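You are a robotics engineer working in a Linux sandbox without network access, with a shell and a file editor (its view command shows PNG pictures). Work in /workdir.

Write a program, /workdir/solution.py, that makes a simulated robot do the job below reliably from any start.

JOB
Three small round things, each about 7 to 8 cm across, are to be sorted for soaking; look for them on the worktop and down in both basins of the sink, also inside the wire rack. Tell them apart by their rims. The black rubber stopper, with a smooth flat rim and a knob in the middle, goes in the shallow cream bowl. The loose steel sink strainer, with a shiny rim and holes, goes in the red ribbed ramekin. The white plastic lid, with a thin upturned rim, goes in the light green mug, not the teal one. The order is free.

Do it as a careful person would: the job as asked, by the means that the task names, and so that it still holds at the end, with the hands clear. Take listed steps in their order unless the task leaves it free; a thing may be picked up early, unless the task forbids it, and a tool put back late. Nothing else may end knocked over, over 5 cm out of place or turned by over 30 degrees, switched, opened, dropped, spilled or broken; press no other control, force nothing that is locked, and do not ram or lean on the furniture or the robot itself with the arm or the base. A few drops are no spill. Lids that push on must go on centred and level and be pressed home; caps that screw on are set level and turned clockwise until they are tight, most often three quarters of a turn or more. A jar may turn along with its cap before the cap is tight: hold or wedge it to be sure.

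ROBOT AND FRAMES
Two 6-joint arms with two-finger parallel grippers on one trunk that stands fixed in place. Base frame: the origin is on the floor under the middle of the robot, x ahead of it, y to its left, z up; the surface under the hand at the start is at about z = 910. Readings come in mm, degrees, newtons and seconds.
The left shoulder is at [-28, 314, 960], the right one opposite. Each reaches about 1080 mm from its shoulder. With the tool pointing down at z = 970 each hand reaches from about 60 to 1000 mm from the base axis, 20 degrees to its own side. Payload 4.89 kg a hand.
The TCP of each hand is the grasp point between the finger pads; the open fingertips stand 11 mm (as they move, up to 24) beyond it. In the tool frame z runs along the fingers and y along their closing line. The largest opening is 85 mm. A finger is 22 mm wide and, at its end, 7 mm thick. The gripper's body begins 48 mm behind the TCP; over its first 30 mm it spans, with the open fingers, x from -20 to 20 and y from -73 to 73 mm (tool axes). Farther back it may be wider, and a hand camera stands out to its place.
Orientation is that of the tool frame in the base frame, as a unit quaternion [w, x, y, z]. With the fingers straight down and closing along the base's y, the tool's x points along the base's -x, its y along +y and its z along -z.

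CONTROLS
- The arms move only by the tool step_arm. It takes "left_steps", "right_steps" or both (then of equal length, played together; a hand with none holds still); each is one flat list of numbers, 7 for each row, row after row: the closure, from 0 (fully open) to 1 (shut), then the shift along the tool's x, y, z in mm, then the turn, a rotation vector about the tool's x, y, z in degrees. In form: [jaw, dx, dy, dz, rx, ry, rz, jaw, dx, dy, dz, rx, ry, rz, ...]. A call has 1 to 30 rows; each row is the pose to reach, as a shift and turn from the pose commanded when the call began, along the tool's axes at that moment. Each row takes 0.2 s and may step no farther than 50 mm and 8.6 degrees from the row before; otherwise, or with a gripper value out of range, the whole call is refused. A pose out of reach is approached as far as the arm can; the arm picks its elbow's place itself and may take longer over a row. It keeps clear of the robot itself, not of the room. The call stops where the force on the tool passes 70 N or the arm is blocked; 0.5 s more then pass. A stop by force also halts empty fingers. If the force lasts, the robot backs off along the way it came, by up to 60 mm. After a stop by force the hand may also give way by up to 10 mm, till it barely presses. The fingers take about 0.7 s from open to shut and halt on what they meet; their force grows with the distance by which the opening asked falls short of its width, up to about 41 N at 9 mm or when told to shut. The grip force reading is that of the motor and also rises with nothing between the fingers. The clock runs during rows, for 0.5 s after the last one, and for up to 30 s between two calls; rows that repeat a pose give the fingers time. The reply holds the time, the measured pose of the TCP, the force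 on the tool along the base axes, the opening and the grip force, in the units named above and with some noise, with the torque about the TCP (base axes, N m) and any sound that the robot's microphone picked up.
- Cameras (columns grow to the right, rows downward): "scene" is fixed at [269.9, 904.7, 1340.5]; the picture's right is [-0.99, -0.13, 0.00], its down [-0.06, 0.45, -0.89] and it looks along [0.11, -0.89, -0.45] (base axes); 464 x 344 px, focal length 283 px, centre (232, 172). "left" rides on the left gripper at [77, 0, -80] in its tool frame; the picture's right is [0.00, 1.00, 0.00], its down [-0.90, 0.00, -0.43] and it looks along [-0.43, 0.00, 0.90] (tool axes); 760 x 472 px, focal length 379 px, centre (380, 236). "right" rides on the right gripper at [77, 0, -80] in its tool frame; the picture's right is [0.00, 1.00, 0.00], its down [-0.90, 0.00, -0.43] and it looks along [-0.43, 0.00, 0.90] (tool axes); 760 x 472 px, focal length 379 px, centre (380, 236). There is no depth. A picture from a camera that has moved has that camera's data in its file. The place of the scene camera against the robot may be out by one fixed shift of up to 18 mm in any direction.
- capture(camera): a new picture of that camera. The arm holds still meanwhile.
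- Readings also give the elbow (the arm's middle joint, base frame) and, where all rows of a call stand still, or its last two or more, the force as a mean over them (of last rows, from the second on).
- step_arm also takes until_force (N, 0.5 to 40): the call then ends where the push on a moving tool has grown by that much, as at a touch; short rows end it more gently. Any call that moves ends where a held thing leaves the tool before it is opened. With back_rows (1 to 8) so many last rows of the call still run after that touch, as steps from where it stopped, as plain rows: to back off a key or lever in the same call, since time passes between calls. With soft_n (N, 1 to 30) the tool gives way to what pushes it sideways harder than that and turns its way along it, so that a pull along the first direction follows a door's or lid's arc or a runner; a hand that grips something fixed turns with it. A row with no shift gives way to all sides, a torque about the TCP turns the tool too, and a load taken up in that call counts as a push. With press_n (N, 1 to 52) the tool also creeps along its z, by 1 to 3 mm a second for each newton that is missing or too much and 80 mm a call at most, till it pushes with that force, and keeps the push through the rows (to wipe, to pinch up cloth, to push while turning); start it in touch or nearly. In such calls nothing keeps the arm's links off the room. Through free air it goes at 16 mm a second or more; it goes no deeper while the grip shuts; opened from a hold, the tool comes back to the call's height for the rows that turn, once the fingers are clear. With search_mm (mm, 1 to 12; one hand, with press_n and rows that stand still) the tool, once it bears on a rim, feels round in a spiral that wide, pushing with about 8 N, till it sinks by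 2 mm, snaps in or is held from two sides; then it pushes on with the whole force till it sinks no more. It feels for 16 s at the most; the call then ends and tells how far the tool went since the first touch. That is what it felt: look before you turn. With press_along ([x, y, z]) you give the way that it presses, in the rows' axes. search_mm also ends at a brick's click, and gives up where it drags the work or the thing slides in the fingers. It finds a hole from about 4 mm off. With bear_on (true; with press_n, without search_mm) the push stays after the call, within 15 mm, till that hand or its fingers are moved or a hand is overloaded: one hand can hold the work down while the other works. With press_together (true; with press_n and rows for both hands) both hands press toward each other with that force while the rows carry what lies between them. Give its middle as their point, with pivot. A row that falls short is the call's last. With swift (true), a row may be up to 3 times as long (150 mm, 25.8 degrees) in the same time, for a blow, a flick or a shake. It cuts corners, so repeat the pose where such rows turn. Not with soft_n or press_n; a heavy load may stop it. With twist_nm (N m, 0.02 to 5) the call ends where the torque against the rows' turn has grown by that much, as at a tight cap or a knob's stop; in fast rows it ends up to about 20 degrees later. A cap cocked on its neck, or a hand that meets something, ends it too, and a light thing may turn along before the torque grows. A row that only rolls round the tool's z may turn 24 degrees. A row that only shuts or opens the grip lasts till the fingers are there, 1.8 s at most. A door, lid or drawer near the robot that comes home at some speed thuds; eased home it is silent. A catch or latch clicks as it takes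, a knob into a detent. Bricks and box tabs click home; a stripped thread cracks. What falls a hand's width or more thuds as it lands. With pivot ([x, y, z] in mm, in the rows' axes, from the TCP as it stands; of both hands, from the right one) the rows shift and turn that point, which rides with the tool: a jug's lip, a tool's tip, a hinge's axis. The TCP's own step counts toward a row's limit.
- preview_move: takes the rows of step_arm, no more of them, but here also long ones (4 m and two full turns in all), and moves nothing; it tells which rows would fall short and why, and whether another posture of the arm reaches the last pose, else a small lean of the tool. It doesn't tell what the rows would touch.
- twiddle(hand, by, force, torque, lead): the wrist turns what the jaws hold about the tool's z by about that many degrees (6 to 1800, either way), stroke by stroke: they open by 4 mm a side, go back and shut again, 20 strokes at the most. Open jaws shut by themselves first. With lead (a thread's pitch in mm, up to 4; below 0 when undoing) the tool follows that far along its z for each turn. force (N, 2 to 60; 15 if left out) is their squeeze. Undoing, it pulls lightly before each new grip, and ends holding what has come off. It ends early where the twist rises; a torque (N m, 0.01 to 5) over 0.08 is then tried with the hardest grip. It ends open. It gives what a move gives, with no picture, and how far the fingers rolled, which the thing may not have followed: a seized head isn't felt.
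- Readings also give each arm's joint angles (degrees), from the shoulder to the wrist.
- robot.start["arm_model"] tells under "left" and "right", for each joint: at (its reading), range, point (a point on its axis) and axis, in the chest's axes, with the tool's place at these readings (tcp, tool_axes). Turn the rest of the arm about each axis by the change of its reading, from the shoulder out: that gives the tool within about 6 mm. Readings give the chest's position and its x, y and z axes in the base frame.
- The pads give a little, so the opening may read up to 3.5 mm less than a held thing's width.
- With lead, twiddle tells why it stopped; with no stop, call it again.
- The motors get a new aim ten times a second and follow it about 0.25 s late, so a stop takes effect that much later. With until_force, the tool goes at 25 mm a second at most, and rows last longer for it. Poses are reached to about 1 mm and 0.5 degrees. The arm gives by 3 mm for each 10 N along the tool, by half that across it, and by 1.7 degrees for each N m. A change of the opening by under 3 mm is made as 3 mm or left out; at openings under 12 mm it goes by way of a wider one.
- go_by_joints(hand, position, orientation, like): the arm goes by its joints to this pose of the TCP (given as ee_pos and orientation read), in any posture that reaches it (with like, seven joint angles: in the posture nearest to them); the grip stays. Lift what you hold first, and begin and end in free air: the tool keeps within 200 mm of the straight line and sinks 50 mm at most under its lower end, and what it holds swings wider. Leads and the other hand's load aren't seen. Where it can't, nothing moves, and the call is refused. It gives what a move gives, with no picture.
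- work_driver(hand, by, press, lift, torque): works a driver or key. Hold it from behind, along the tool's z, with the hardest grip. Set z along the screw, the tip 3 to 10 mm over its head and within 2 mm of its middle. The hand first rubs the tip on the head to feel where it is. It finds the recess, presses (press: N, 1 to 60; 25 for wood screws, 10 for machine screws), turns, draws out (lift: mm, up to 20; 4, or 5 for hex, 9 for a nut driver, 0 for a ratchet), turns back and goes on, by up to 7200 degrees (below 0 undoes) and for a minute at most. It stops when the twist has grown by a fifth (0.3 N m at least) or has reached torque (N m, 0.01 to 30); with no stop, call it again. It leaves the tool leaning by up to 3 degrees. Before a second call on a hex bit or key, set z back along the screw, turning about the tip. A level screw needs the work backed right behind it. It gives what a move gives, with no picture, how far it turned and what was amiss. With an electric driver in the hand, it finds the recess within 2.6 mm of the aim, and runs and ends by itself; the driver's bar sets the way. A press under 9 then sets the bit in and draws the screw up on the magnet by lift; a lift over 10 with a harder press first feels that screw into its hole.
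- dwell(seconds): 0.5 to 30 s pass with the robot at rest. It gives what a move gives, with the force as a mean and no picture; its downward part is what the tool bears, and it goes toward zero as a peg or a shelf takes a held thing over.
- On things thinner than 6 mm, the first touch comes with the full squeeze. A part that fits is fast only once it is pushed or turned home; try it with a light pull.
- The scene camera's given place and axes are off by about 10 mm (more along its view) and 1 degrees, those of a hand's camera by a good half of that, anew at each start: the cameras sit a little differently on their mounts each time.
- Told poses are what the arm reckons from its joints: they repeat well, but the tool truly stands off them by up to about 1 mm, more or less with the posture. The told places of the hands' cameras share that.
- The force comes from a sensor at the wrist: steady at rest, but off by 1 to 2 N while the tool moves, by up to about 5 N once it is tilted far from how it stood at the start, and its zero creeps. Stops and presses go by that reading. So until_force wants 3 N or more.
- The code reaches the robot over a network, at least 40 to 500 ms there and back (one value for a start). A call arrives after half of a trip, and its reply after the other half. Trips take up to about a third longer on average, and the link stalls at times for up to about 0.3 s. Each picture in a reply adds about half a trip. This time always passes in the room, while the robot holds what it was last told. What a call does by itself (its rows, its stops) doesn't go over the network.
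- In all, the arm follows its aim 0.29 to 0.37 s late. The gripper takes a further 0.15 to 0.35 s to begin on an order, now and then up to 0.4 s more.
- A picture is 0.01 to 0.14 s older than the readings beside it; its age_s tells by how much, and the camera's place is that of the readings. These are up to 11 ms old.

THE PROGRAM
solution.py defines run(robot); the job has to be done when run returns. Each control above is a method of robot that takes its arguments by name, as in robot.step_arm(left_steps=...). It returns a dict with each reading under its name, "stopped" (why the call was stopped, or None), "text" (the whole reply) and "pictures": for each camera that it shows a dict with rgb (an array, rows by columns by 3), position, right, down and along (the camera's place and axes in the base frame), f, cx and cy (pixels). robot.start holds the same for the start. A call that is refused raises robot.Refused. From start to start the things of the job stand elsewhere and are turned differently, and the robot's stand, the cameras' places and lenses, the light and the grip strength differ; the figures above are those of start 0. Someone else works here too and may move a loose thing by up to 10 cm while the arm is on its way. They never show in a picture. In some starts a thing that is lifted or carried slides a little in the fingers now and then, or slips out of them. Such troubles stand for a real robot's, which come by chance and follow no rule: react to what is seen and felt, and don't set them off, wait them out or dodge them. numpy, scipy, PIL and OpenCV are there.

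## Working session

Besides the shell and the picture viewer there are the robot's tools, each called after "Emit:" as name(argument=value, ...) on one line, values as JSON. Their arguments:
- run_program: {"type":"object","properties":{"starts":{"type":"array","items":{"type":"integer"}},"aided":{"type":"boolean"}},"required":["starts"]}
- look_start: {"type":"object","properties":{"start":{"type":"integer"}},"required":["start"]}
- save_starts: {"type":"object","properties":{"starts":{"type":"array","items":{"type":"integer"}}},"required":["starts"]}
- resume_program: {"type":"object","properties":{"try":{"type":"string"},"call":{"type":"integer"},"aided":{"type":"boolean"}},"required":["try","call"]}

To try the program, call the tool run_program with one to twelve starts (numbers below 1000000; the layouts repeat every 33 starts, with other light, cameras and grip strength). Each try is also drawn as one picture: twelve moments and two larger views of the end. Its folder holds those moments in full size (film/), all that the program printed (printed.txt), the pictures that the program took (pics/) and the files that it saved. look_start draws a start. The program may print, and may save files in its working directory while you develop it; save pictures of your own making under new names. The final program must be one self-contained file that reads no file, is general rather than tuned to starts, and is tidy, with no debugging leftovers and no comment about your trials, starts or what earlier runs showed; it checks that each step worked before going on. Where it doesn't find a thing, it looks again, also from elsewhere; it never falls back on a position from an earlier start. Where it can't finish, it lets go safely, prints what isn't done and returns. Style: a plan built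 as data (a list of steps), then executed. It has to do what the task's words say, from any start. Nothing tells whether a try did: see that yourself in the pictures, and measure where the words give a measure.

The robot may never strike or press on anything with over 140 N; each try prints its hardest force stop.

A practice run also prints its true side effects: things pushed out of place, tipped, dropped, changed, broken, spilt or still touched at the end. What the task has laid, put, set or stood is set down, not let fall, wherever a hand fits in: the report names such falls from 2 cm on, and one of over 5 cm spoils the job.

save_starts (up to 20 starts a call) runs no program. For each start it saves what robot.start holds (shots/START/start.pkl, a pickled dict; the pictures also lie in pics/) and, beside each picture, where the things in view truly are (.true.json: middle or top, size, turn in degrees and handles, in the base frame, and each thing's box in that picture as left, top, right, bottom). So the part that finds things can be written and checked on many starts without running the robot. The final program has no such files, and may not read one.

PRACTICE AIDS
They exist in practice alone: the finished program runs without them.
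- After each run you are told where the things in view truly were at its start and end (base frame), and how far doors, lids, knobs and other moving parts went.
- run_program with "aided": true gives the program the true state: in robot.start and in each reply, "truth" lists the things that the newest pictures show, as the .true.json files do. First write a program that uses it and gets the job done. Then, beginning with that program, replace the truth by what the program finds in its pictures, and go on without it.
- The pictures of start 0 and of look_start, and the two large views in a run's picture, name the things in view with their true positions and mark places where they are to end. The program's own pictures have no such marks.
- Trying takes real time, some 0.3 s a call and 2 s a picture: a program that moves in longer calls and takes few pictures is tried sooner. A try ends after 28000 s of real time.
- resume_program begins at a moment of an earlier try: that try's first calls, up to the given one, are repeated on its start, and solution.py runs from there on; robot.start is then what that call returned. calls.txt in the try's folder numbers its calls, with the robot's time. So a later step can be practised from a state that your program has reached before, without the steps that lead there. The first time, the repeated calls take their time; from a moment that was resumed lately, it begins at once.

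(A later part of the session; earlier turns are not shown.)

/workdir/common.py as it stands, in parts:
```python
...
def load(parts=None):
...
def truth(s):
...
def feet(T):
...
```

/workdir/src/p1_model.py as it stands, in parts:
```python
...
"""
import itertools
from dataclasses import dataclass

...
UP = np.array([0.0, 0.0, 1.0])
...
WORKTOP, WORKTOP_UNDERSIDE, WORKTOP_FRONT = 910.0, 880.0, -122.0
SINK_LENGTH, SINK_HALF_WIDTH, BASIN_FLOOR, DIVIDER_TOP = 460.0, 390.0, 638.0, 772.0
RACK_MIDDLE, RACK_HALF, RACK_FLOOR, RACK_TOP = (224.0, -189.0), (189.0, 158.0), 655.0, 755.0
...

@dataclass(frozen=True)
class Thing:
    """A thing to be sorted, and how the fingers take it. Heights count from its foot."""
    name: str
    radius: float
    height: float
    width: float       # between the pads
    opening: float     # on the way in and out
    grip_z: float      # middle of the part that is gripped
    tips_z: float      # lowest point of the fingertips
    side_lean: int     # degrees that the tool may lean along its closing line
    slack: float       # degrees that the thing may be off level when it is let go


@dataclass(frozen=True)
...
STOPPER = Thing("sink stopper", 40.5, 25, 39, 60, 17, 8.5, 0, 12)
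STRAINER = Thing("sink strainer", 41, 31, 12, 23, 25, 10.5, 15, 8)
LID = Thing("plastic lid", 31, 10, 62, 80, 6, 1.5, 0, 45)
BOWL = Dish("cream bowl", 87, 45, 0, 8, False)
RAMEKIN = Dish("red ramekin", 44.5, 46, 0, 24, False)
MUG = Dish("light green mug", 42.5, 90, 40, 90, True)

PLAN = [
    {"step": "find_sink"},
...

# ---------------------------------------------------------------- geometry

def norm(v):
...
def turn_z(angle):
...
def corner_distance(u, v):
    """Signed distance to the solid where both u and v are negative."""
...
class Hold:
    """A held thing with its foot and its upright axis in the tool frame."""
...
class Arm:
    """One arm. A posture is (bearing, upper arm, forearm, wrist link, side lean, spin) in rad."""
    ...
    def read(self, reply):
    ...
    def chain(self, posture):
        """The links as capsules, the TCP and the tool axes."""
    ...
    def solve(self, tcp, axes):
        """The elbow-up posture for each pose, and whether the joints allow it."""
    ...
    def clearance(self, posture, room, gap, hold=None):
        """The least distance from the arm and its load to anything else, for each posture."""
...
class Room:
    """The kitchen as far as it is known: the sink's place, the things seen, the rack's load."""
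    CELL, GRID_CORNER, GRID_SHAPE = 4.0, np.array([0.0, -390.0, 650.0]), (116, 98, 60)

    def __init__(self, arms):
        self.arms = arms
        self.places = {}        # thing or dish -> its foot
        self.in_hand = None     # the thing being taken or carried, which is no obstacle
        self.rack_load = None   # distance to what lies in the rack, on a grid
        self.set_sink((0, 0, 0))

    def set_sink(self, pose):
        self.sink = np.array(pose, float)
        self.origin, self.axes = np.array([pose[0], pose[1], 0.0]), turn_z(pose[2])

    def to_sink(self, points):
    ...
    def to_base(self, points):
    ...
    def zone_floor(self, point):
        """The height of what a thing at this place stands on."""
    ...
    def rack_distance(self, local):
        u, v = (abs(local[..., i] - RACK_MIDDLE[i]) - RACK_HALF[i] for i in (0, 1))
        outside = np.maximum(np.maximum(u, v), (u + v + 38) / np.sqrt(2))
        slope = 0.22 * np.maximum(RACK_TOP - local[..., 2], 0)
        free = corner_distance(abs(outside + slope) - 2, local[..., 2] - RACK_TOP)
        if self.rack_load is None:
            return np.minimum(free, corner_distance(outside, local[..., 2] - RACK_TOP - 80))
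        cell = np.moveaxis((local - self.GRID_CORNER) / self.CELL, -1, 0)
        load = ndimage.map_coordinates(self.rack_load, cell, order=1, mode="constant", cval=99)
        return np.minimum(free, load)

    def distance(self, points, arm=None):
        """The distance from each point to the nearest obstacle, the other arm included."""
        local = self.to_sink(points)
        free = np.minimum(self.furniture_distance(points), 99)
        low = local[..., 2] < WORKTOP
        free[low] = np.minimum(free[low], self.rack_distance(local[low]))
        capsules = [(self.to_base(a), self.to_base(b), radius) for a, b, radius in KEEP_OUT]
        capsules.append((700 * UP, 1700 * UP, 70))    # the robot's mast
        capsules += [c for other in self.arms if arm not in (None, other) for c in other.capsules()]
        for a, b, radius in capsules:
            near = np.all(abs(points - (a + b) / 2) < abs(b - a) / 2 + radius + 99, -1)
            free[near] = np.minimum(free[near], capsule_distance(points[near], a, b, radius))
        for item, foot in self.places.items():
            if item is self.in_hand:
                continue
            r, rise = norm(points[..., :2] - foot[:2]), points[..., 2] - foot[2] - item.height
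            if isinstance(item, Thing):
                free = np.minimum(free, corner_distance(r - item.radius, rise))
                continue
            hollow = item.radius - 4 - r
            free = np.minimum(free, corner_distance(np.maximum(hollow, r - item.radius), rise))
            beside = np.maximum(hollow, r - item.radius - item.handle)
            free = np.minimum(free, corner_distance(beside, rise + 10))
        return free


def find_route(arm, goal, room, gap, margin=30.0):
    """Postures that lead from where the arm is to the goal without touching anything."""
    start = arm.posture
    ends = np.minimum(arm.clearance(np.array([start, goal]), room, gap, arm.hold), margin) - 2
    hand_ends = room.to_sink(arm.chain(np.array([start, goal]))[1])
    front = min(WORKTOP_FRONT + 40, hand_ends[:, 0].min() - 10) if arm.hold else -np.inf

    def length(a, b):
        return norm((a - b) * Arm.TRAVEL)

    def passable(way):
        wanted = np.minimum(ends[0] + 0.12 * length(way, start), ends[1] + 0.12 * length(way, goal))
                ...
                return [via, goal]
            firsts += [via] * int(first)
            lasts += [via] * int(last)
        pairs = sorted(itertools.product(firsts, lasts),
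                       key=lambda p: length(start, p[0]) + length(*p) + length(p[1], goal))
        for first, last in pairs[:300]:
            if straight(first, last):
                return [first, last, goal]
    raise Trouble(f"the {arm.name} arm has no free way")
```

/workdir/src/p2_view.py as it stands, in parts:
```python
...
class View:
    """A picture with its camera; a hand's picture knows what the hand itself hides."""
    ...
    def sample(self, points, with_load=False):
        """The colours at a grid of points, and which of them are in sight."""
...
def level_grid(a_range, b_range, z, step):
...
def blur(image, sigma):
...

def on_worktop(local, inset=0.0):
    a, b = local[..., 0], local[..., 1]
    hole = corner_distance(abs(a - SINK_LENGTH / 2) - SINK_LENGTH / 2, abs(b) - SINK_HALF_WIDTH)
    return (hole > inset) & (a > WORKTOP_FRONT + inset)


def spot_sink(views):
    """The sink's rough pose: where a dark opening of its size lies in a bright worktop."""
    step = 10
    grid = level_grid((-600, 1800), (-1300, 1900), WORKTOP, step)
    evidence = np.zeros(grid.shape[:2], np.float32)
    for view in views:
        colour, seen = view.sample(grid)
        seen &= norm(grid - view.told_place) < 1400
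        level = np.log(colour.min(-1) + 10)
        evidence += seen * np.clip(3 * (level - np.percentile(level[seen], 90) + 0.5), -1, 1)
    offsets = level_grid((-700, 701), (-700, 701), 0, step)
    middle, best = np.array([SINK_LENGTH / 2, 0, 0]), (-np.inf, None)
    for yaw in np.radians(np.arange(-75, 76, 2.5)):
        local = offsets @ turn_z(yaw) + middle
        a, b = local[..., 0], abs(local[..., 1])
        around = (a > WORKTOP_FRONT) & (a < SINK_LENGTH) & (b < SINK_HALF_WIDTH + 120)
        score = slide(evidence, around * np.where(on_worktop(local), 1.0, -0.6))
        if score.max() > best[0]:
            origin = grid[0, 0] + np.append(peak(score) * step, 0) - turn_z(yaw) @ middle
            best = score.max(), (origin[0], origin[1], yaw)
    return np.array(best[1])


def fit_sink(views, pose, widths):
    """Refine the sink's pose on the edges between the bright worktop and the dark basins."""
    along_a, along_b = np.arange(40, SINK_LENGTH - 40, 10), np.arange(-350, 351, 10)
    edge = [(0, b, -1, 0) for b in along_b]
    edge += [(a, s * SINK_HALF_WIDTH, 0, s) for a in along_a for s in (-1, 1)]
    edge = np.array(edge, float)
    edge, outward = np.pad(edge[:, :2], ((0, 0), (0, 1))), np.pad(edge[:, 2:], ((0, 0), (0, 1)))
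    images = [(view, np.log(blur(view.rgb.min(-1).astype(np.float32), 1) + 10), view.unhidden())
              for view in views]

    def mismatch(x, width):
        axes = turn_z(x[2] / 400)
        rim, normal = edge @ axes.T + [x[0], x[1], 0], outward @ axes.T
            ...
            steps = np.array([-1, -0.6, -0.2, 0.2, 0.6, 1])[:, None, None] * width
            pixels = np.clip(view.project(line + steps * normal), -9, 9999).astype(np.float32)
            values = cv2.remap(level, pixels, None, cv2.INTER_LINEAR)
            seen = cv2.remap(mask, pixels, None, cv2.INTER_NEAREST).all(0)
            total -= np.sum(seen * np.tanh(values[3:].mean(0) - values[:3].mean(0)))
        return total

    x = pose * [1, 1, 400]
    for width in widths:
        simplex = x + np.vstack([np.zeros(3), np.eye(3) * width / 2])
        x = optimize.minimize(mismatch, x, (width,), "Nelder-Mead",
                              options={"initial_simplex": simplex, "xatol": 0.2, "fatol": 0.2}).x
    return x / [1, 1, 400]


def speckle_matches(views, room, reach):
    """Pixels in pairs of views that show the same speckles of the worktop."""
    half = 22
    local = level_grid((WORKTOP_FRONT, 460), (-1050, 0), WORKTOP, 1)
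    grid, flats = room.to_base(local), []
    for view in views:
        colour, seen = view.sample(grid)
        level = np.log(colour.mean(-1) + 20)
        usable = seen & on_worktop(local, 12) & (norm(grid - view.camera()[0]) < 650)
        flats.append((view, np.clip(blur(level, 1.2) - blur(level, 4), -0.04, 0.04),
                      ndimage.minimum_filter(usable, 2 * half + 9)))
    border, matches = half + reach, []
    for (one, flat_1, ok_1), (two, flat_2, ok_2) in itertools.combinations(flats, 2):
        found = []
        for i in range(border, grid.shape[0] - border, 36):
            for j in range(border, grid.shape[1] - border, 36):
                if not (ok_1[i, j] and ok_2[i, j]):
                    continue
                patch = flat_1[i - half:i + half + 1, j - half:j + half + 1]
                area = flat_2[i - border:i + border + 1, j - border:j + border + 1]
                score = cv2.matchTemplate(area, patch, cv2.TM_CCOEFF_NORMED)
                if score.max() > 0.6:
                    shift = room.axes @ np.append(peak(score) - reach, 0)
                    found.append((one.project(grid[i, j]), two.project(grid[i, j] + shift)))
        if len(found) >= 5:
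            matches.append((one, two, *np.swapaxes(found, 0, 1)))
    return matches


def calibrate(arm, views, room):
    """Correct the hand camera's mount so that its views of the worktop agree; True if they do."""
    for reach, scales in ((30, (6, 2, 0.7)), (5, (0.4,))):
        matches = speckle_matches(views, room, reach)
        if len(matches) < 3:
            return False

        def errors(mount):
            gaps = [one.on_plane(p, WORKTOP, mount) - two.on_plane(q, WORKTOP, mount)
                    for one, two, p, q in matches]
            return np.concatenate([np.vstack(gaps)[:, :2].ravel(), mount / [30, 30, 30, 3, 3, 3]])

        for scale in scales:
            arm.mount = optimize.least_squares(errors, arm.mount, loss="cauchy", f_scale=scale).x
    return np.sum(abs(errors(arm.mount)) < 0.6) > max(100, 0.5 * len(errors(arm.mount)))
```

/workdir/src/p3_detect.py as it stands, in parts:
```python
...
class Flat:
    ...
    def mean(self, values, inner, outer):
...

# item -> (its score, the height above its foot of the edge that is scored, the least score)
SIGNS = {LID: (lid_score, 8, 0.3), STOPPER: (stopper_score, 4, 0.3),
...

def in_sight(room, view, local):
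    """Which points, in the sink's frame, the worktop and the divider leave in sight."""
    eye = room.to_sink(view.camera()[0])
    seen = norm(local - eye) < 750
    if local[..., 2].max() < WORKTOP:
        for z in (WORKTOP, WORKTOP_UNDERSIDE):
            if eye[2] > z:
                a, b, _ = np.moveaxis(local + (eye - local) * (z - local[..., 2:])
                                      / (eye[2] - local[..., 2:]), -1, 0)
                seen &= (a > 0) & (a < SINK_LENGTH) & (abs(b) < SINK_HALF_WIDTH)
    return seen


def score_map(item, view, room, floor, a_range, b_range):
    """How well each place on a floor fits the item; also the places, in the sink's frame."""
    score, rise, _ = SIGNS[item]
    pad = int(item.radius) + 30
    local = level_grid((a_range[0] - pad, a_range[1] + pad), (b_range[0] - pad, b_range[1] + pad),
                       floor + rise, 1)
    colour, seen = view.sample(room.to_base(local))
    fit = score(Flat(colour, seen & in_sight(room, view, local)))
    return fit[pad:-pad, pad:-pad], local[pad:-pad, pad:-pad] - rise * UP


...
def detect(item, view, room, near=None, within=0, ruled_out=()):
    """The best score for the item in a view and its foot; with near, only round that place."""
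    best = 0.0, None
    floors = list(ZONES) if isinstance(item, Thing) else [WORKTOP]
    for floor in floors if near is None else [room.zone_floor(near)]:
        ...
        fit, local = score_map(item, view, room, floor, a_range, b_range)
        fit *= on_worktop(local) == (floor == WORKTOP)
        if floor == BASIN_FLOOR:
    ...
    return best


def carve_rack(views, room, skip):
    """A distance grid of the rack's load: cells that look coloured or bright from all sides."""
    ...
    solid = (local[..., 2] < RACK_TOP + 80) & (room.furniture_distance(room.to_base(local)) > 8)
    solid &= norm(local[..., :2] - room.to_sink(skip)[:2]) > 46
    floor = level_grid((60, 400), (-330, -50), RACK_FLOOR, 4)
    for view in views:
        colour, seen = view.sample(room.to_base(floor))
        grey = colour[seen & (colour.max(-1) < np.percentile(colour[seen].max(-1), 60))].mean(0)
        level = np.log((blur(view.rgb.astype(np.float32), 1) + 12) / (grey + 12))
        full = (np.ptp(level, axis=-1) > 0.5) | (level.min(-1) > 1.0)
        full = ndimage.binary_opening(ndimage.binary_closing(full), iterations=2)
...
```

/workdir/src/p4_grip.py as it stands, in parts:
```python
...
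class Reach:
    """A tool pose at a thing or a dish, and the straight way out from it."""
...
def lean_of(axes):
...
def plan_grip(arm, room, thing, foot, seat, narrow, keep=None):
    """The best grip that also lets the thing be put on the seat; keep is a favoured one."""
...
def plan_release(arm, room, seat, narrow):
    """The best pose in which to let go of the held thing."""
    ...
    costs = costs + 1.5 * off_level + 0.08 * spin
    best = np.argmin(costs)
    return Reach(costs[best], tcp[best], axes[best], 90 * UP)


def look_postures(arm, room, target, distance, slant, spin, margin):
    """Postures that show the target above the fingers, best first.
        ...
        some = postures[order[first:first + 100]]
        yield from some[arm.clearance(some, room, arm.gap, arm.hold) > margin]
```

View /workdir/v/a.png

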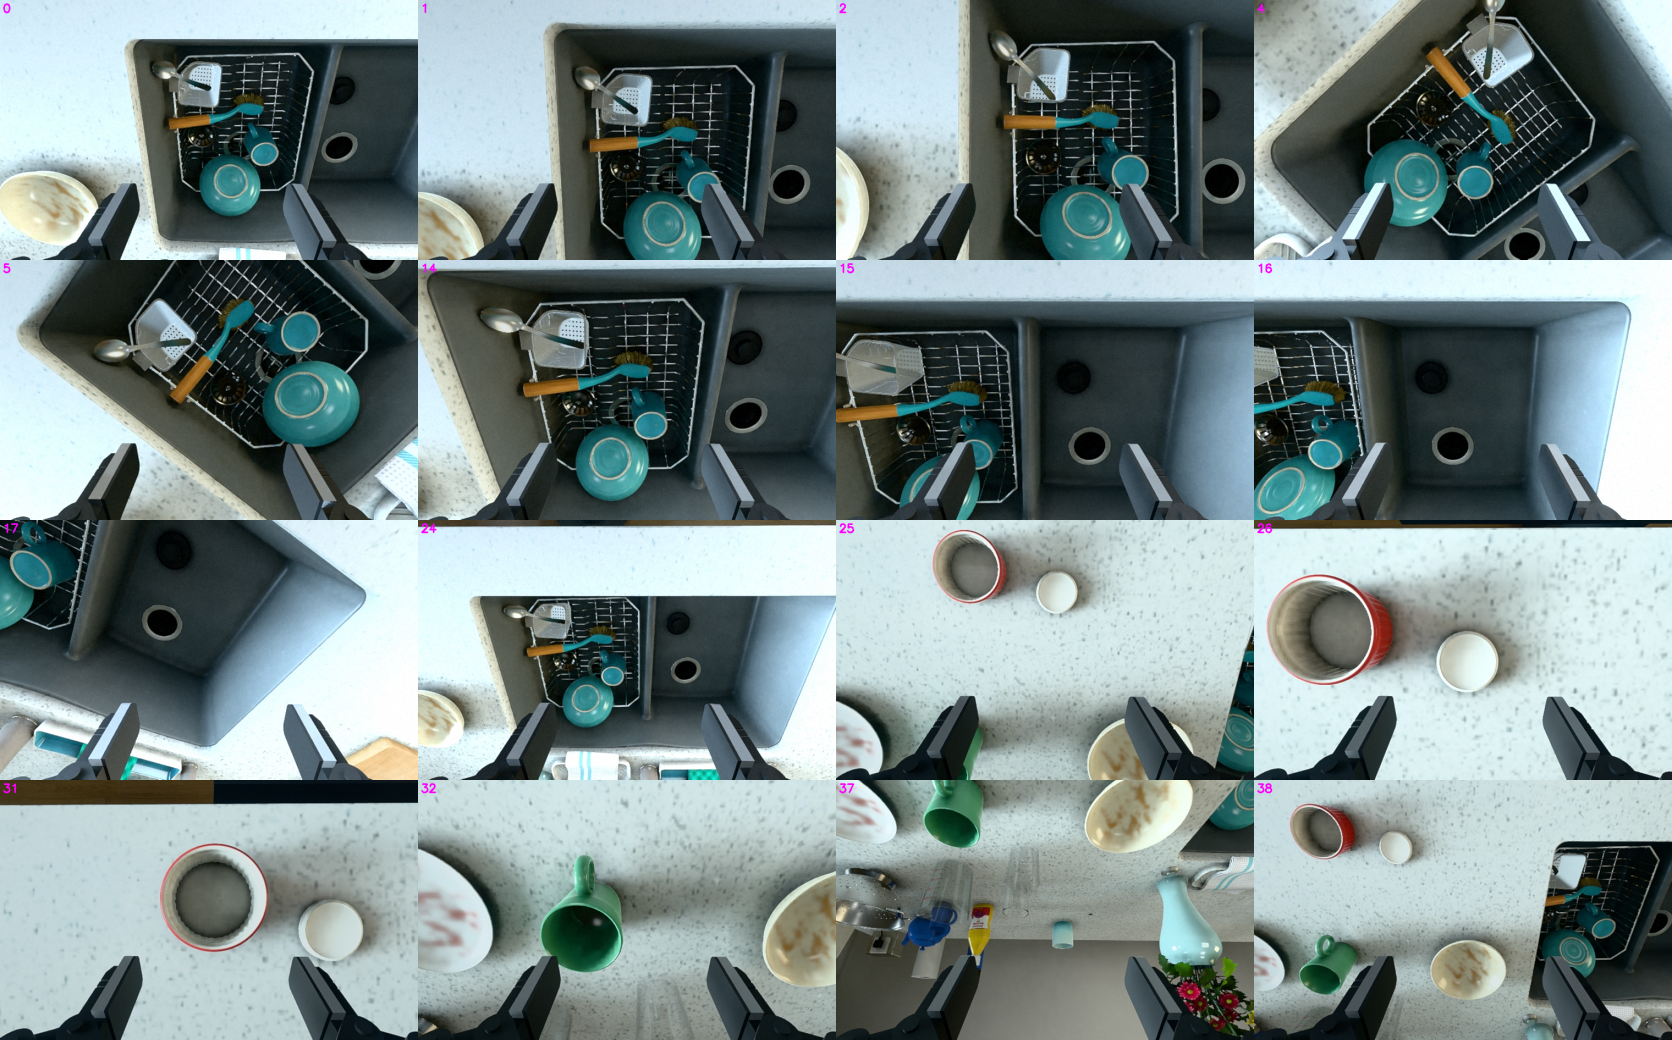

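```bash
cd /workdir && cat > src/p5_body.py <<'EOF'
# ---------------------------------------------------------------- moving and looking

class Body:
    """Moves the arms, works the fingers and takes pictures."""
    ROW_MM, ROW_DEGREES, CALL_ROWS = 35.0, 6.0, 24

    def __init__(self, robot):
        self.robot = robot
        self.arms = {name: Arm(name, robot.start) for name in ("right", "left")}
        self.room = Room(list(self.arms.values()))

    def play(self, arm, poses, **options):
        """Go through tool poses, one a row; tell why the arm was stopped, if it was."""
        for first in range(0, len(poses), self.CALL_ROWS):
            part, rows = poses[first:first + self.CALL_ROWS], []
            for tcp, axes in part + part[-1:] * 2:
                turn = Rotation.from_matrix(arm.axes.T @ axes).as_rotvec(degrees=True)
                rows += [arm.closure, *((tcp - arm.tcp) @ arm.axes), *turn]
            reply = self.robot.step_arm(**{arm.name + "_steps": list(map(float, rows))}, **options)
            arm.read(reply)
            if arm.hold and self.has_lost(arm, reply["stopped"]):
                thing, foot = arm.hold.thing, arm.tcp + arm.axes @ arm.hold.foot
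                arm.hold = None
                raise Lost(thing, foot, "slipped out of the fingers")
            if reply["stopped"]:
                return reply["stopped"]
        return None

    @staticmethod
    def has_lost(arm, stopped):
        return arm.gap < arm.hold.thing.width - 7

    def go_straight(self, arm, tcp, axes=None, row_mm=ROW_MM, **options):
        turn = np.zeros(3) if axes is None else Rotation.from_matrix(arm.axes.T @ axes).as_rotvec()
        count = int(max(norm(tcp - arm.tcp) / row_mm, np.degrees(norm(turn)) / self.ROW_DEGREES)) + 1
        poses = [(arm.tcp + t * (tcp - arm.tcp), arm.axes @ Rotation.from_rotvec(t * turn).as_matrix())
                 for t in np.arange(1, count + 1) / count]
        return self.play(arm, poses, **options)

    def feel_towards(self, arm, tcp, axes=None, force=5.0):
        """Go slowly to a place or to the first touch; tell how far short of it that ended."""
        self.go_straight(arm, tcp, axes, 5.0, until_force=force)
        return norm(tcp - arm.tcp)

    def go_round(self, arm, goal):
        """Go to a posture by a free way."""
        poses, start = [], arm.posture
        for via in find_route(arm, goal, self.room, arm.gap):
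            _, tcp, axes = arm.chain(np.linspace(start, via, 40))
            turns = Rotation.from_matrix(np.swapaxes(axes[:-1], 1, 2) @ axes[1:]).magnitude()
            rows = 39 * max(norm(np.diff(tcp, axis=0)).max() / self.ROW_MM,
                            np.degrees(turns.max()) / self.ROW_DEGREES)
            poses += zip(*arm.chain(np.linspace(start, via, int(rows) + 2)[1:])[1:])
            start = via
        stopped = self.play(arm, poses)
        if stopped or norm(arm.tcp - poses[-1][0]) > 10:
            raise Trouble(f"the {arm.name} arm did not get there ({stopped})")

    def go_to(self, arm, tcp, axes):
        self.go_round(arm, arm.solve(tcp, axes)[0])

    def set_gap(self, arm, gap):
        arm.closure = float(np.clip(1 - gap / 85, 0, 1))
        arm.read(self.robot.step_arm(**{arm.name + "_steps": [arm.closure, 0, 0, 0, 0, 0, 0] * 3}))

    def park(self, arm):
        """Fold an arm up at its own side, high over everything."""
        rest = np.radians([arm.side * 75, -15, 70, 90, 0, 0])
        if norm((arm.posture - rest) * Arm.TRAVEL) > 30:
            self.go_round(arm, rest)

    def make_way_for(self, arm):
        for other in self.arms.values():
            if other is not arm:
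                self.park(other)

    def look(self, arm):
        reply = self.robot.capture(camera=arm.name)
        arm.read(reply)
        return View(reply["pictures"][arm.name], arm)

    def look_at(self, arm, target, distance, slant=(0, 0), spin=None):
        """A view of a place, as nearly in the way asked for as the arm can get."""
        postures = look_postures(arm, self.room, target, distance, slant, spin)
        for posture in itertools.islice(postures, 0, 12, 3):
            try:
                self.go_round(arm, posture)
            except NoWay:
                continue
            return self.look(arm)
        raise NoWay(f"the {arm.name} camera cannot get a view of that place")


EOF
cat > src/p6_job.py <<'EOF'
# ---------------------------------------------------------------- the job

class Sorter(Body):
    """Carries out the steps of the plan."""

    def __init__(self, robot):
        super().__init__(robot)
        self.survey_views = []
        self.last_seen = {}     # thing or dish -> where it was before it went missing
        self.sorted = {}        # thing -> the dish in which it has been seen

    # -- getting to know the room

    def find_sink(self):
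        """Place the sink roughly from the first pictures."""
        pictures = self.robot.start["pictures"]
        self.room.set_sink(spot_sink([View(pictures[name], self.arms.get(name)) for name in pictures]))

    def take_views(self, arm, sights):
        for target, distance, slant, spin in sights:
            try:
                yield self.look_at(arm, self.room.to_base(target), distance, slant, spin)
            except NoWay as trouble:
                print(trouble)

    def calibrate(self, hand, sights):
        """Find how a hand's camera sits on its mount, then place the sink exactly."""
        arm, views = self.arms[hand], []
        self.make_way_for(arm)
        for view in self.take_views(arm, sights):
            views.append(view)
            if len(views) >= 4 and fit_mount(arm, views, self.room):
                break
        else:
            print(f"the {hand} camera's views do not agree well")
        self.survey_views += views

    def place_sink(self):
        self.room.set_sink(fit_sink(self.survey_views, self.room.sink))
        self.room.margin = Room.MARGIN

    def survey(self, hand, sights):
        arm = self.arms[hand]
        self.make_way_for(arm)
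        self.survey_views += self.take_views(arm, sights)

    def map_room(self, items):
        """Note where the survey shows the things and dishes, and what else fills the rack."""
        for item in items:
            self.spot(item, self.survey_views)
        in_rack = [foot for foot in self.room.places.values() if foot[2] == RACK_FLOOR]
        self.room.rack_load = carve_rack(self.survey_views, self.room, in_rack)

    def spot(self, item, views, near=None, within=0):
        """Note the item's place if one of the views shows it."""
        score, foot = max((detect(item, view, self.room, near, within) for view in views),
                          key=lambda found: found[0], default=(0, None))
        if score >= SIGNS[item].least:
            self.room.places[item] = foot
        return score >= SIGNS[item].least

    def arms_by_nearness(self, point):
        return sorted(self.arms.values(), key=lambda arm: norm(arm.base - point))

    def search(self, item):
        """Look for a thing or dish: round where it last was, then everywhere."""
        sights = list(SEARCH_SIGHTS)
        if item in self.last_seen:
            a, b, _ = self.room.to_sink(self.last_seen[item])
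            below = (a, b, self.room.zone_floor(self.last_seen[item]))
            sights.sort(key=lambda sight: norm(np.subtract(sight[0], below)))
            sights = [(below, 380, (0, 0), None), (below, 330, (0.2, -0.3), None)] + sights
        for rank, sight in itertools.product((0, 1), sights):
            if isinstance(item, Dish) and sight[0][2] < WORKTOP:
                continue
            arm = self.arms_by_nearness(self.room.to_base(sight[0]))[rank]
            self.make_way_for(arm)
            if self.spot(item, self.take_views(arm, [sight])):
                return
        raise Hopeless(f"the {item.name} is nowhere to be seen")

    def look_again(self, arm, item, within=125):
        """Measure an item's place anew from where the hand is; tell how far off it was."""
        before = self.room.places[item]
        if not self.spot(item, [self.look(arm)], before, within):
            raise Lost(item, before, "is not where it was")
        return norm(self.room.places[item] - before)

    # -- choosing the way

    def seat_in(self, dish):
        return self.room.places[dish] + dish.seat_z * UP

    def bare_spots(self, thing):
        """Free places on the worktop, the roomiest first."""
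        local = level_grid((WORKTOP_FRONT + 60, 340), (-1050, 600), WORKTOP, 30).reshape(-1, 3)
        spots = self.room.to_base(local)
        space = np.minimum(worktop_inset(local), 130)
        for item, foot in self.room.places.items():
            if item is not thing:
                space = np.minimum(space, norm(spots - foot) - item.radius - item.handle - 25)
        for i in np.argsort(0.05 * norm(spots - self.room.places[thing]) - space):
            if space[i] > thing.radius + 15 and is_bare(spots[i], self.survey_views):
                yield spots[i]

    def choose_leg(self, thing, dish):
        """The arm that takes the thing next, and a spot to leave it on if the dish is too far."""
        room, foot, seat = self.room.without(thing, arms=True), self.room.places[thing], self.seat_in(dish)

        def best_arm(start, end, narrow):
            costs = [plan_grip(arm, room, thing, start, end, narrow).cost for arm in self.arms.values()]
            return min(costs), list(self.arms.values())[int(np.argmin(costs))]

        cost, arm = best_arm(foot, seat, dish.narrow)
        legs, tried = [(cost, arm, None)], []
        for spot in self.bare_spots(thing):
            if len(tried) > 20 or min(leg[0] for leg in legs) < 70 + 8 * len(tried):
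                break
            if all(norm(spot - other) > 80 for other in tried + [foot]):
                tried.append(spot)
                first, arm = best_arm(foot, spot, False)
                if first < np.inf:
                    legs.append((max(first, best_arm(spot, seat, dish.narrow)[0]) + 30, arm, spot))
        cost, arm, spot = min(legs, key=lambda leg: leg[0])
        if cost == np.inf:
            raise Lost(thing, foot, "cannot be reached where it seems to be")
        return arm, spot

    # -- handling

    def take(self, arm, thing, seat, narrow):
        """Grip and lift a thing in a way that lets it be put on the seat."""
        self.set_gap(arm, thing.opening)
        room, axes, shift = self.room.without(thing), None, np.inf
        for _ in range(6):
            reach = plan_grip(arm, room, thing, self.room.places[thing], seat, narrow, axes)
            if reach.cost == np.inf:
                raise Trouble(f"the {arm.name} hand cannot get at the {thing.name}")
            if shift < 3 and np.allclose(axes, reach.axes):
                break
            axes = reach.axes
            self.go_to(arm, reach.tcp + reach.way_out, axes)
            shift = self.look_again(arm, thing)
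        else:
            raise Trouble(f"the {thing.name} shows at a new place each time")
        self.go_straight(arm, reach.tcp + 0.3 * reach.way_out, axes, 15.0)
        if self.feel_towards(arm, reach.tcp, axes) < 5:
            self.set_gap(arm, thing.width - 13)
            if abs(arm.gap - thing.width) < 4.5:
                middle = (self.room.places.pop(thing) + thing.grip_z * UP - arm.tcp) @ arm.axes
                arm.hold = Hold(thing, middle * [1, 0, 1] - thing.grip_z * arm.axes[2], arm.axes.T)
        if not arm.hold:
            self.set_gap(arm, thing.opening)
        stopped = self.go_straight(arm, reach.tcp + reach.way_out, None, 12.0)
        if not arm.hold:
            raise Trouble(f"the fingers missed the {thing.name}")
        if stopped:
            raise Trouble(f"the {thing.name} is caught ({stopped})")

    def let_go(self, arm, reach):
        """Lower the held thing until it is borne, open the fingers and draw them back."""
        thing = arm.hold.thing
        self.go_straight(arm, reach.tcp + 0.3 * reach.way_out, reach.axes, 15.0)
        self.feel_towards(arm, reach.tcp - 8 * UP, reach.axes, 3.5)
        if arm.tcp[2] > reach.tcp[2] + 8:
            self.go_straight(arm, reach.tcp + reach.way_out, None, 15.0)
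            raise Trouble(f"something is in the way of the {thing.name}")
        arm.hold = None
        self.set_gap(arm, thing.opening)
        self.go_straight(arm, reach.tcp + reach.way_out, None, 15.0)

    def put_down(self, arm, spot):
        thing = arm.hold.thing
        reach = plan_release(arm, self.room, spot, False)
        self.go_to(arm, reach.tcp + reach.way_out, reach.axes)
        self.let_go(arm, reach)
        self.room.places[thing] = spot

    def put_in(self, arm, dish):
        thing, shift = arm.hold.thing, np.inf
        for _ in range(6):
            reach = plan_release(arm, self.room, self.seat_in(dish), dish.narrow)
            if shift < 3:
                break
            self.go_to(arm, reach.tcp + reach.way_out - 50 * reach.axes[:, 0], reach.axes)
            shift = self.look_again(arm, dish)
        else:
            raise Trouble(f"the {dish.name} shows at a new place each time")
        self.go_to(arm, reach.tcp + reach.way_out, reach.axes)
        self.look(arm)
        self.let_go(arm, reach)
        self.last_seen[thing] = self.room.places[dish]

    def free_hand(self, arm):
        """Set whatever the hand holds down on the worktop."""
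        thing = arm.hold.thing
        self.room.places[thing] = arm.tcp
        spots = list(itertools.islice(self.bare_spots(thing), 60))[::4]
        del self.room.places[thing]
        for spot in spots:
            try:
                return self.put_down(arm, spot)
            except NoWay:
                continue
        raise Trouble(f"there is no place for the {thing.name}")

    def lies_in(self, thing, dish):
        """Look into the dish, from other sides too if need be."""
        for slant in ((0, 0), (0.15, 0.15), (0.15, -0.15)):
            arm = self.arms_by_nearness(self.room.places[dish])[0]
            self.make_way_for(arm)
            view = self.look_at(arm, self.room.places[dish] + dish.height * UP, 270, slant)
            if not self.spot(dish, [view], self.room.places[dish], 125):
                raise Lost(dish, self.room.places[dish], "is not where it was")
            if shows_inside(thing, dish, view, self.room):
                return True
        return False

    def sort(self, thing, dish):
        """Bring a thing into its dish, and see that it lies there."""
        for _ in range(ATTEMPTS):
            try:
                if self.advance(thing, dish):
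                    self.sorted[thing] = dish
                    return
            except Lost as lost:
                print(lost)
                self.room.places.pop(lost.item, None)
                self.last_seen[lost.item] = lost.place
            except Hopeless:
                raise
            except Trouble as trouble:
                print(trouble)
        raise Hopeless(f"the {thing.name} would not go in")

    def advance(self, thing, dish):
        """Take the thing one leg further from whatever state it is in; True once it is in."""
        for arm in self.arms.values():
            if arm.hold:
                self.free_hand(arm)
        if dish not in self.room.places:
            self.search(dish)
        if thing not in self.room.places:
            if self.lies_in(thing, dish):
                return True
            self.search(thing)
        arm, spot = self.choose_leg(thing, dish)
        self.make_way_for(arm)
        if spot is None:
            self.take(arm, thing, self.seat_in(dish), dish.narrow)
            self.put_in(arm, dish)
        else:
            self.take(arm, thing, spot, False)
            self.put_down(arm, spot)
        return False

    def review(self):
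        """Look into every dish once more, and put right what is no longer so."""
        for thing, dish in list(self.sorted.items()):
            del self.sorted[thing]
            self.sort(thing, dish)

    def clear_hands(self):
        for arm in self.arms.values():
            if arm.hold:
                self.free_hand(arm)
            self.park(arm)


def run(robot):
    sorter = Sorter(robot)
    for step, arguments in PLAN:
        try:
            getattr(sorter, step)(**arguments)
        except (Trouble, robot.Refused) as trouble:
            print(f"{step}: {trouble}")
    for step, arguments in PLAN:
        if step == "sort":
            done = "is in" if arguments["thing"] in sorter.sorted else "is NOT in"
            print(f"the {arguments['thing'].name} {done} the {arguments['dish'].name}")
EOF
python3 - <<'EOF'
import re
p='/workdir/src/p1_model.py';s=open(p).read()
a=s.index('PLAN = [');b=s.index('# ---------------------------------------------------------------- geometry')
s=s[:a]+'''# Sights: a place in the sink's frame, the camera's distance, the slant of the view (mm back and
# to the left for each mm down) and the spin of the hand in degrees (None for any).
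RIGHT_WORKTOP_SIGHTS = [
    ((150, -760, WORKTOP), 480, (0.15, 0), 0), ((120, -560, WORKTOP), 450, (0.15, 0.2), 80),
    ((100, -640, WORKTOP), 340, (0.5, 0), 0), ((130, -720, WORKTOP), 400, (0, -0.2), -80),
    ((60, -560, WORKTOP), 330, (0, 0), 40), ((60, -760, WORKTOP), 330, (0.3, 0), -40),
]
LEFT_WORKTOP_SIGHTS = [
    ((100, -450, WORKTOP), 450, (0.1, -0.2), 0), ((100, -480, WORKTOP), 420, (0.15, -0.2), 80),
    ((60, -500, WORKTOP), 330, (0.3, -0.5), 0), ((80, -480, WORKTOP), 370, (0, 0), -80),
    ((60, -560, WORKTOP), 330, (0, -0.2), 40), ((60, -560, WORKTOP), 330, (0.3, -0.3), -40),
]
SINK_SIGHTS = [((224, -210, 700), 400, slant, None)
               for slant in ((0, 0), (0, 0.4), (0.4, 0), (-0.3, 0), (0, -0.45))]
SINK_SIGHTS += [((210, 200, BASIN_FLOOR), 460, (0.1, 0), None)]
SEARCH_SIGHTS = [((a, b, WORKTOP), 420, (0.2, 0), None) for a in (20, 300) for b in (-560, -860)]
SEARCH_SIGHTS += [((-40, b, WORKTOP), 400, (0, 0), None) for b in (-220, 150)]
SEARCH_SIGHTS += [((120, 520, WORKTOP), 420, (0.2, 0), None), ((100, -1120, WORKTOP), 420, (0, 0), None)]
SEARCH_SIGHTS += [((a, b, BASIN_FLOOR if b > 0 else RACK_FLOOR), 370, (0, 0), None)
                  for a in (130, 320) for b in (-280, -120, 130, 270)]

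PLAN = [
    ("find_sink", {}),
    ("calibrate", {"hand": "right", "sights": RIGHT_WORKTOP_SIGHTS}),
    ("place_sink", {}),
    ("calibrate", {"hand": "left", "sights": LEFT_WORKTOP_SIGHTS}),
    ("survey", {"hand": "left", "sights": SINK_SIGHTS}),
    ("place_sink", {}),
    ("map_room", {"items": [BOWL, MUG, RAMEKIN, LID, STOPPER, STRAINER]}),
    ("sort", {"thing": LID, "dish": MUG}),
    ("sort", {"thing": STOPPER, "dish": BOWL}),
    ("sort", {"thing": STRAINER, "dish": RAMEKIN}),
    ("review", {}),
    ("clear_hands", {}),
]
ATTEMPTS = 10


class Trouble(Exception):
    """Something did not go as planned."""


class NoWay(Trouble):
    """An arm cannot get to where it is wanted."""


class Hopeless(Trouble):
    """Trying again would not help."""


class Lost(Trouble):
    """A thing or dish has to be looked for, beginning at a place."""

    def __init__(self, item, place, why):
        super().__init__(f"the {item.name} {why}")
        self.item, self.place = item, place


'''+s[b:]
s=s.replace('''    slack: float       # degrees that the thing may be off level when it is let go
''','''    slack: float       # degrees that the thing may be off level when it is let go
    handle: float = 0
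''')
s=s.replace('import itertools\n','import copy\nimport itertools\n')
s=s.replace('''        self.in_hand = None     # the thing being taken or carried, which is no obstacle
''','''        self.margin = self.MARGIN + 40    # kept on the way; more till the sink is placed exactly
''')
s=s.replace('''    CELL, GRID_CORNER''','''    MARGIN = 30.0
    CELL, GRID_CORNER''')
s=s.replace('''            if item is self.in_hand:
                continue
''','')
s=s.replace('''    def set_sink(self, pose):''','''    def without(self, thing, arms=False):
        """The same room with a thing taken out, and with the arms out of each other's way."""
        room = copy.copy(self)
        room.places = {item: foot for item, foot in self.places.items() if item is not thing}
        room.arms = [] if arms else self.arms
        return room

    def set_sink(self, pose):''')
s=s.replace('def find_route(arm, goal, room, gap, margin=30.0):','def find_route(arm, goal, room, gap):').replace('    start = arm.posture\n','    start, margin = arm.posture, room.margin\n')
s=s.replace('raise Trouble(f"the {arm.name} arm has no free way")','raise NoWay(f"the {arm.name} arm has no free way")')
open(p,'w').write(s)

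p='/workdir/src/p2_view.py';s=open(p).read()
s=s.replace('''def on_worktop(local, inset=0.0):
    a, b = local[..., 0], local[..., 1]
    hole = corner_distance(abs(a - SINK_LENGTH / 2) - SINK_LENGTH / 2, abs(b) - SINK_HALF_WIDTH)
    return (hole > inset) & (a > WORKTOP_FRONT + inset)
''','''def worktop_inset(local):
    """How far places in the sink's frame lie inside the worktop's edges."""
    a, b = local[..., 0], local[..., 1]
    hole = corner_distance(abs(a - SINK_LENGTH / 2) - SINK_LENGTH / 2, abs(b) - SINK_HALF_WIDTH)
    return np.minimum(hole, a - WORKTOP_FRONT)
''')
s=s.replace('np.where(on_worktop(local), 1.0, -0.6)','np.where(worktop_inset(local) > 0, 1.0, -0.6)').replace('on_worktop(local, 12)','(worktop_inset(local) > 12)')
s=s.replace('def fit_sink(views, pose, widths):','def fit_sink(views, pose):').replace('for width in widths:','for width in (50, 20, 6):')
s=s.replace('edge += [(a, s * SINK_HALF_WIDTH, 0, s) for a in along_a for s in (-1, 1)]','edge += [(a, -SINK_HALF_WIDTH, 0, -1) for a in along_a]')
s=s.replace('on the edges between the bright worktop and the dark basins','on its front and right edges, bright outside and dark inside')
s=s.replace('def calibrate(arm','def fit_mount(arm')
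open(p,'w').write(s)

p='/workdir/src/p4_grip.py';s=open(p).read()
s=s.replace('slant, spin, margin):','slant, spin):').replace('arm.hold) > margin]','arm.hold) > room.margin + 10]')
s=s.replace('''    best = np.argmin(costs)
    return Reach(costs[best], tcp[best], axes[best], 90 * UP)''','''    best = np.argmin(costs)
    if costs[best] == np.inf:
        raise NoWay(f"the {arm.name} hand cannot put the {hold.thing.name} there")
    return Reach(costs[best], tcp[best], axes[best], 90 * UP)''')
open(p,'w').write(s.rstrip('\n')+'\n\n\n')

p='/workdir/src/p3_detect.py';s=open(p).read()
a=s.index('# item -> (its score');b=s.index('def in_sight')
s=s[:a]+'''@dataclass(frozen=True)
class Sign:
    """How an item is known: its score, the height of the edge that is scored, the least score."""
    score: object
    rise: float
    least: float


SIGNS = {LID: Sign(lid_score, 8, 0.3), STOPPER: Sign(stopper_score, 4, 0.3),
         STRAINER: Sign(strainer_score, 22, 0.25), BOWL: Sign(bowl_score, 44, 0.25),
         RAMEKIN: Sign(ramekin_score, 45, 0.25), MUG: Sign(mug_score, 89, 0.25)}


'''+s[b:]
s=s.replace('    score, rise, _ = SIGNS[item]\n','    score, rise = SIGNS[item].score, SIGNS[item].rise\n')
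s=s.replace('on_worktop(local) ==','(worktop_inset(local) > 0) ==')
s=s.replace('''    solid &= norm(local[..., :2] - room.to_sink(skip)[:2]) > 46
''','''    for foot in skip:
        solid &= norm(local[..., :2] - room.to_sink(foot)[:2]) > 46
''')
s=s.replace('''        colour, seen = view.sample(room.to_base(floor))
        grey''','''        colour, seen = view.sample(room.to_base(floor))
        if np.mean(seen & in_sight(room, view, floor)) < 0.6:
            continue
        grey''')
s=s.replace('def carve_rack','''def is_bare(spot, views):
    """Whether the views that show a spot on the worktop show nothing but worktop round it."""
    grid = level_grid((-60, 61), (-60, 61), 0, 2)
    disc, plain = norm(grid) < 52, []
    for view in views:
        colour, seen = view.sample(spot + grid)
        if seen[disc].all():
            plain.append(np.ptp(np.log(blur(colour, 3)[disc] + 8), axis=0).max() < 0.22)
    return bool(plain) and np.mean(plain) > 0.5


def shows_inside(thing, dish, view, room):
    return True


def carve_rack''')
open(p,'w').write(s)
EOF
cat > fake.py <<'EOF'
# kinematic stand-in for planner tests
from common import *
import sys,time
from scipy.spatial.transform import Rotation as Ro
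S=load()
class Fake:
    class Refused(Exception):pass
    def __init__(s,st):
        s.start=pickle.load(open(f'shots/{st}/start.pkl','rb'));s.s=dict(s.start);T,s.k=truth(st);s.F=feet(T);s.held={};s.t=0;s.calls=0;s.pics=0
    def pose(s,h):
        q=s.s[h+'_orientation'];return np.array(s.s[h+'_ee_pos'],float),Ro.from_quat(list(q[1:])+[q[0]]).as_matrix()
    def step_arm(s,left_steps=None,right_steps=None,until_force=None):
        h='left' if left_steps else 'right';r=np.array(left_steps or right_steps).reshape(-1,7);assert len(r)<=30
        d=np.diff(np.vstack([np.zeros(7),r]),axis=0);assert S.norm(d[:,1:4]).max()<50 and S.norm(d[:,4:]).max()<8.6,d
        p,R=s.pose(h);p=p+R@r[-1,1:4];R=R@Ro.from_rotvec(r[-1,4:],degrees=True).as_matrix();q=Ro.from_matrix(R).as_quat()
        s.s[h+'_ee_pos']=p;s.s[h+'_orientation']=[q[3],*q[:3]];g=85*(1-r[-1,0]);s.t+=len(r)*.2+.8;s.calls+=1
        if h in s.held:
            t,f=s.held[h];s.F[t.name]=p+R@f
            if g>t.width:
                del s.held[h]
                if s.F[t.name][2]<910:s.F[t.name][2]=910
        else:
            for t in(S.LID,S.STOPPER,S.STRAINER):
                if S.norm(p-s.F[t.name]-[0,0,20])<35 and g<t.width:s.held[h]=t,R.T@(s.F[t.name]-p)
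        s.s[h+'_finger_gap']=s.held[h][0].width if h in s.held else g;s.s['stopped']=None
        return s.s
    def capture(s,camera):
        s.pics+=1;return s.s
def go(st):
    f=Fake(st)
    S.fit_mount=lambda *a:True;S.fit_sink=lambda *a:f.k;S.carve_rack=lambda *a:np.load('rack.npy')
    def det(item,view,room,near=None,within=0):
        p=f.F[item.name].copy();p[2]=room.zone_floor(p);return 1,p
    S.detect=det;S.shows_inside=lambda t,d,*a:S.norm((f.F[t.name]-f.F[d.name])[:2])<15
    def bare(p,v):
        l=(p-[*f.k[:2],0])@S.turn_z(f.k[2]);return S.norm(l[:2]-[278,-1113])>160 and l[1]<400
    S.is_bare=bare
    o=[]
    lg=S.Sorter.let_go;tk=S.Sorter.take
    def let_go(self,arm,reach):o.append(f"put[{reach.cost:.0f} lean {S.lean_of(reach.axes):.0f}]");return lg(self,arm,reach)
    def take(self,arm,thing,*a):
        tk(self,arm,thing,*a);o.append(f"| {thing.name.split()[1]} {arm.name[0]} lean {S.lean_of(arm.axes):.0f}")
    S.Sorter.let_go=let_go;S.Sorter.take=take
    t=time.time();S.print=lambda *a:(o.append('\n   !'+str(a[0])) if ' is in ' not in str(a[0]) else 0)
    S.run(f);S.Sorter.let_go=lg;S.Sorter.take=tk
    print(st,f'cpu {time.time()-t:.0f} sim {f.t:.0f} calls {f.calls} pics {f.pics}',*o,flush=True)
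for st in sys.argv[1:]:go(int(st))
EOF
OMP_NUM_THREADS=1 timeout 550 python3 fake.py 0 13
```

```text
0 cpu 19 sim 12 calls 3 pics 0 
   !calibrate: the left arm has no free way 
   !the left camera cannot get a view of that place 
   !the left camera cannot get a view of that place 
   !the left camera cannot get a view of that place 
   !the left camera cannot get a view of that place 
   !the left camera cannot get a view of that place 
   !the left camera cannot get a view of that place 
   !the left camera's views do not agree well 
   !the left camera cannot get a view of that place 
   !the left camera cannot get a view of that place 
   !the left camera cannot get a view of that place 
   !the left camera cannot get a view of that place 
   !the left camera cannot get a view of that place 
   !the left camera cannot get a view of that place 
   !the right camera cannot get a view of that place 
   !the right camera cannot get a view of that place 
   !the right camera cannot get a view of that place 
   !the right camera cannot get a view of that place 
   !the left camera cannot get a view of that place 
   !the left camera cannot get a view of that place 
   !the left camera cannot get a view of that place 
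   !the right camera cannot get a view of that place 
   !the left camera cannot get a view of that place 
   !the left camera cannot get a view of that place 
   !the left camera cannot get a view of that place 
   !the left camera cannot get a view of that place 
   !the right camera cannot get a view of that place 
   !the right camera cannot get a view of that place 
   !the right camera cannot get a view of that place 
   !the left camera cannot get a view of that place 
   !sort: the light green mug is nowhere to be seen 
   !the right camera cannot get a view of that place 
   !the right camera cannot get a view of that place 
   !the right camera cannot get a view of that place 
   !the right camera cannot get a view of that place 
   !the left camera cannot get a view of that place 
   !the left camera cannot get a view of that place 
   !the left camera cannot get a view of that place 
   !the right camera cannot get a view of that place 
   !the left camera cannot get a view of that place 
   !the left camera cannot get a view of that place 
   !the left camera cannot get a view of that place 
   !the left camera cannot get a view of that place 
   !the right camera cannot get a view of that place 
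   !the right camera cannot get a view of that place 
   !the right camera cannot get a view of that place 
   !the left camera cannot get a view of that place 
   !sort: the cream bowl is nowhere to be seen 
   !the right camera cannot get a view of that place 
   !the right camera cannot get a view of that place 
   !the right camera cannot get a view of that place 
   !the right camera cannot get a view of that place 
   !the left camera cannot get a view of that place 
   !the left camera cannot get a view of that place 
   !the left camera cannot get a view of that place 
   !the right camera cannot get a view of that place 
   !the left camera cannot get a view of that place 
   !the left camera cannot get a view of that place 
   !the left camera cannot get a view of that place 
   !the left camera cannot get a view of that place 
   !the right camera cannot get a view of that place 
   !the right camera cannot get a view of that place 
   !the right camera cannot get a view of that place 
   !the left camera cannot get a view of that place 
   !sort: the red ramekin is nowhere to be seen 
   !the plastic lid is NOT in the light green mug 
   !the sink stopper is NOT in the cream bowl 
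   !the sink strainer is NOT in the red ramekin
13 cpu 15 sim 12 calls 3 pics 0 
   !calibrate: the left arm has no free way 
   !the left camera cannot get a view of that place 
   !the left camera cannot get a view of that place 
   !the left camera cannot get a view of that place 
   !the left camera cannot get a view of that place 
   !the left camera cannot get a view of that place 
   !the left camera cannot get a view of that place 
   !the left camera's views do not agree well 
   !the left camera cannot get a view of that place 
   !the left camera cannot get a view of that place 
   !the left camera cannot get a view of that place 
   !the left camera cannot get a view of that place 
   !the left camera cannot get a view of that place 
   !the left camera cannot get a view of that place 
   !the left camera cannot get a view of that place 
   !the left camera cannot get a view of that place 
   !the left camera cannot get a view of that place 
   !the left camera cannot get a view of that place 
   !the left camera cannot get a view of that place 
   !the left camera cannot get a view of that place 
   !the left camera cannot get a view of that place 
   !the right camera cannot get a view of that place 
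   !the right camera cannot get a view of that place 
   !the right camera cannot get a view of that place 
   !the right camera cannot get a view of that place 
   !the right camera cannot get a view of that place 
   !the right camera cannot get a view of that place 
   !the right camera cannot get a view of that place 
   !the right camera cannot get a view of that place 
   !the left camera cannot get a view of that place 
   !sort: the light green mug is nowhere to be seen 
   !the left camera cannot get a view of that place 
   !the left camera cannot get a view of that place 
   !the left camera cannot get a view of that place 
   !the left camera cannot get a view of that place 
   !the left camera cannot get a view of that place 
   !the left camera cannot get a view of that place 
   !the left camera cannot get a view of that place 
   !the right camera cannot get a view of that place 
   !the right camera cannot get a view of that place 
   !the right camera cannot get a view of that place 
   !the right camera cannot get a view of that place 
   !the right camera cannot get a view of that place 
   !the right camera cannot get a view of that place 
   !the right camera cannot get a view of that place 
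   !the right camera cannot get a view of that place 
   !the left camera cannot get a view of that place 
   !sort: the cream bowl is nowhere to be seen 
   !the left camera cannot get a view of that place 
   !the left camera cannot get a view of that place 
   !the left camera cannot get a view of that place 
   !the left camera cannot get a view of that place 
   !the left camera cannot get a view of that place 
   !the left camera cannot get a view of that place 
   !the left camera cannot get a view of that place 
   !the right camera cannot get a view of that place 
   !the right camera cannot get a view of that place 
   !the right camera cannot get a view of that place 
   !the right camera cannot get a view of that place 
   !the right camera cannot get a view of that place 
   !the right camera cannot get a view of that place 
   !the right camera cannot get a view of that place 
   !the right camera cannot get a view of that place 
   !the left camera cannot get a view of that place 
   !sort: the red ramekin is nowhere to be seen 
   !the plastic lid is NOT in the light green mug 
   !the sink stopper is NOT in the cream bowl 
   !the sink strainer is NOT in the red ramekin
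```

```bash
cd /workdir && cat > d1.py <<'EOF'
from common import *
S=load();np.set_printoptions(precision=0,suppress=True,linewidth=200)
for st in (0,13):
    d=pickle.load(open(f'shots/{st}/start.pkl','rb'));T,k=truth(st)
    A={h:S.Arm(h,d) for h in('left','right')};room=S.Room(list(A.values()));room.set_sink(k)
    for a in A.values():
        rest=np.radians([a.side*75,-15,70,90,0,0])
        print(a.name,np.degrees(a.posture),a.chain(rest)[1],a.clearance(np.linspace(a.posture,rest,10),room,85))
EOF
python3 d1.py
```

```text
left [-40.   9.  71.  90.   0.  40.] [ 282.  732. 1263.] [35. 35. 35. 35. 35. 35. 35. 35. 35. 35.]
right [-33. -10.  71.  90.  -0.  33.] [ 282. -731. 1263.] [35. 35. 35. 35. 35. 35. 35. 35. 35. 35.]
left [ 20. -19.  62.  90.   0. -20.] [ 282.  731. 1263.] [35. 35. 35. 35. 35. 35. 35. 35. 35. 35.]
right [ 37.   3.  83.  90.  -0. -37.] [ 282. -731. 1263.] [35. 35. 35. 35. 35. 35. 35. 35. 35. 35.]
```

```bash
cd /workdir && sed -i 's/self.furniture_distance(points), 99)/self.furniture_distance(points), self.FAR)/; s/radius + 99, -1)/radius + self.FAR, -1)/; s/mode="constant", cval=99)/cval=self.FAR)/; s/    MARGIN = 30.0/    MARGIN, FAR = 30.0, 150.0/' src/p1_model.py && grep -n "FAR" src/p1_model.py; python3 d1.py; OMP_NUM_THREADS=1 timeout 550 python3 fake.py 0 13 | cut -c1-250 | uniq -c | head -50
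```

```text
307:    MARGIN, FAR = 30.0, 150.0
357:        load = ndimage.map_coordinates(self.rack_load, cell, order=1, cval=self.FAR)
363:        free = np.minimum(self.furniture_distance(points), self.FAR)
370:            near = np.all(abs(points - (a + b) / 2) < abs(b - a) / 2 + radius + self.FAR, -1)
left [-40.   9.  71.  90.   0.  40.] [ 282.  732. 1263.] [86. 86. 86. 86. 86. 86. 86. 86. 86. 86.]
right [-33. -10.  71.  90.  -0.  33.] [ 282. -731. 1263.] [86. 86. 86. 86. 86. 86. 86. 86. 86. 86.]
left [ 20. -19.  62.  90.   0. -20.] [ 282.  731. 1263.] [86. 86. 86. 86. 86. 86. 86. 86. 86. 86.]
right [ 37.   3.  83.  90.  -0. -37.] [ 282. -731. 1263.] [86. 86. 86. 86. 86. 86. 86. 86. 86. 86.]
```

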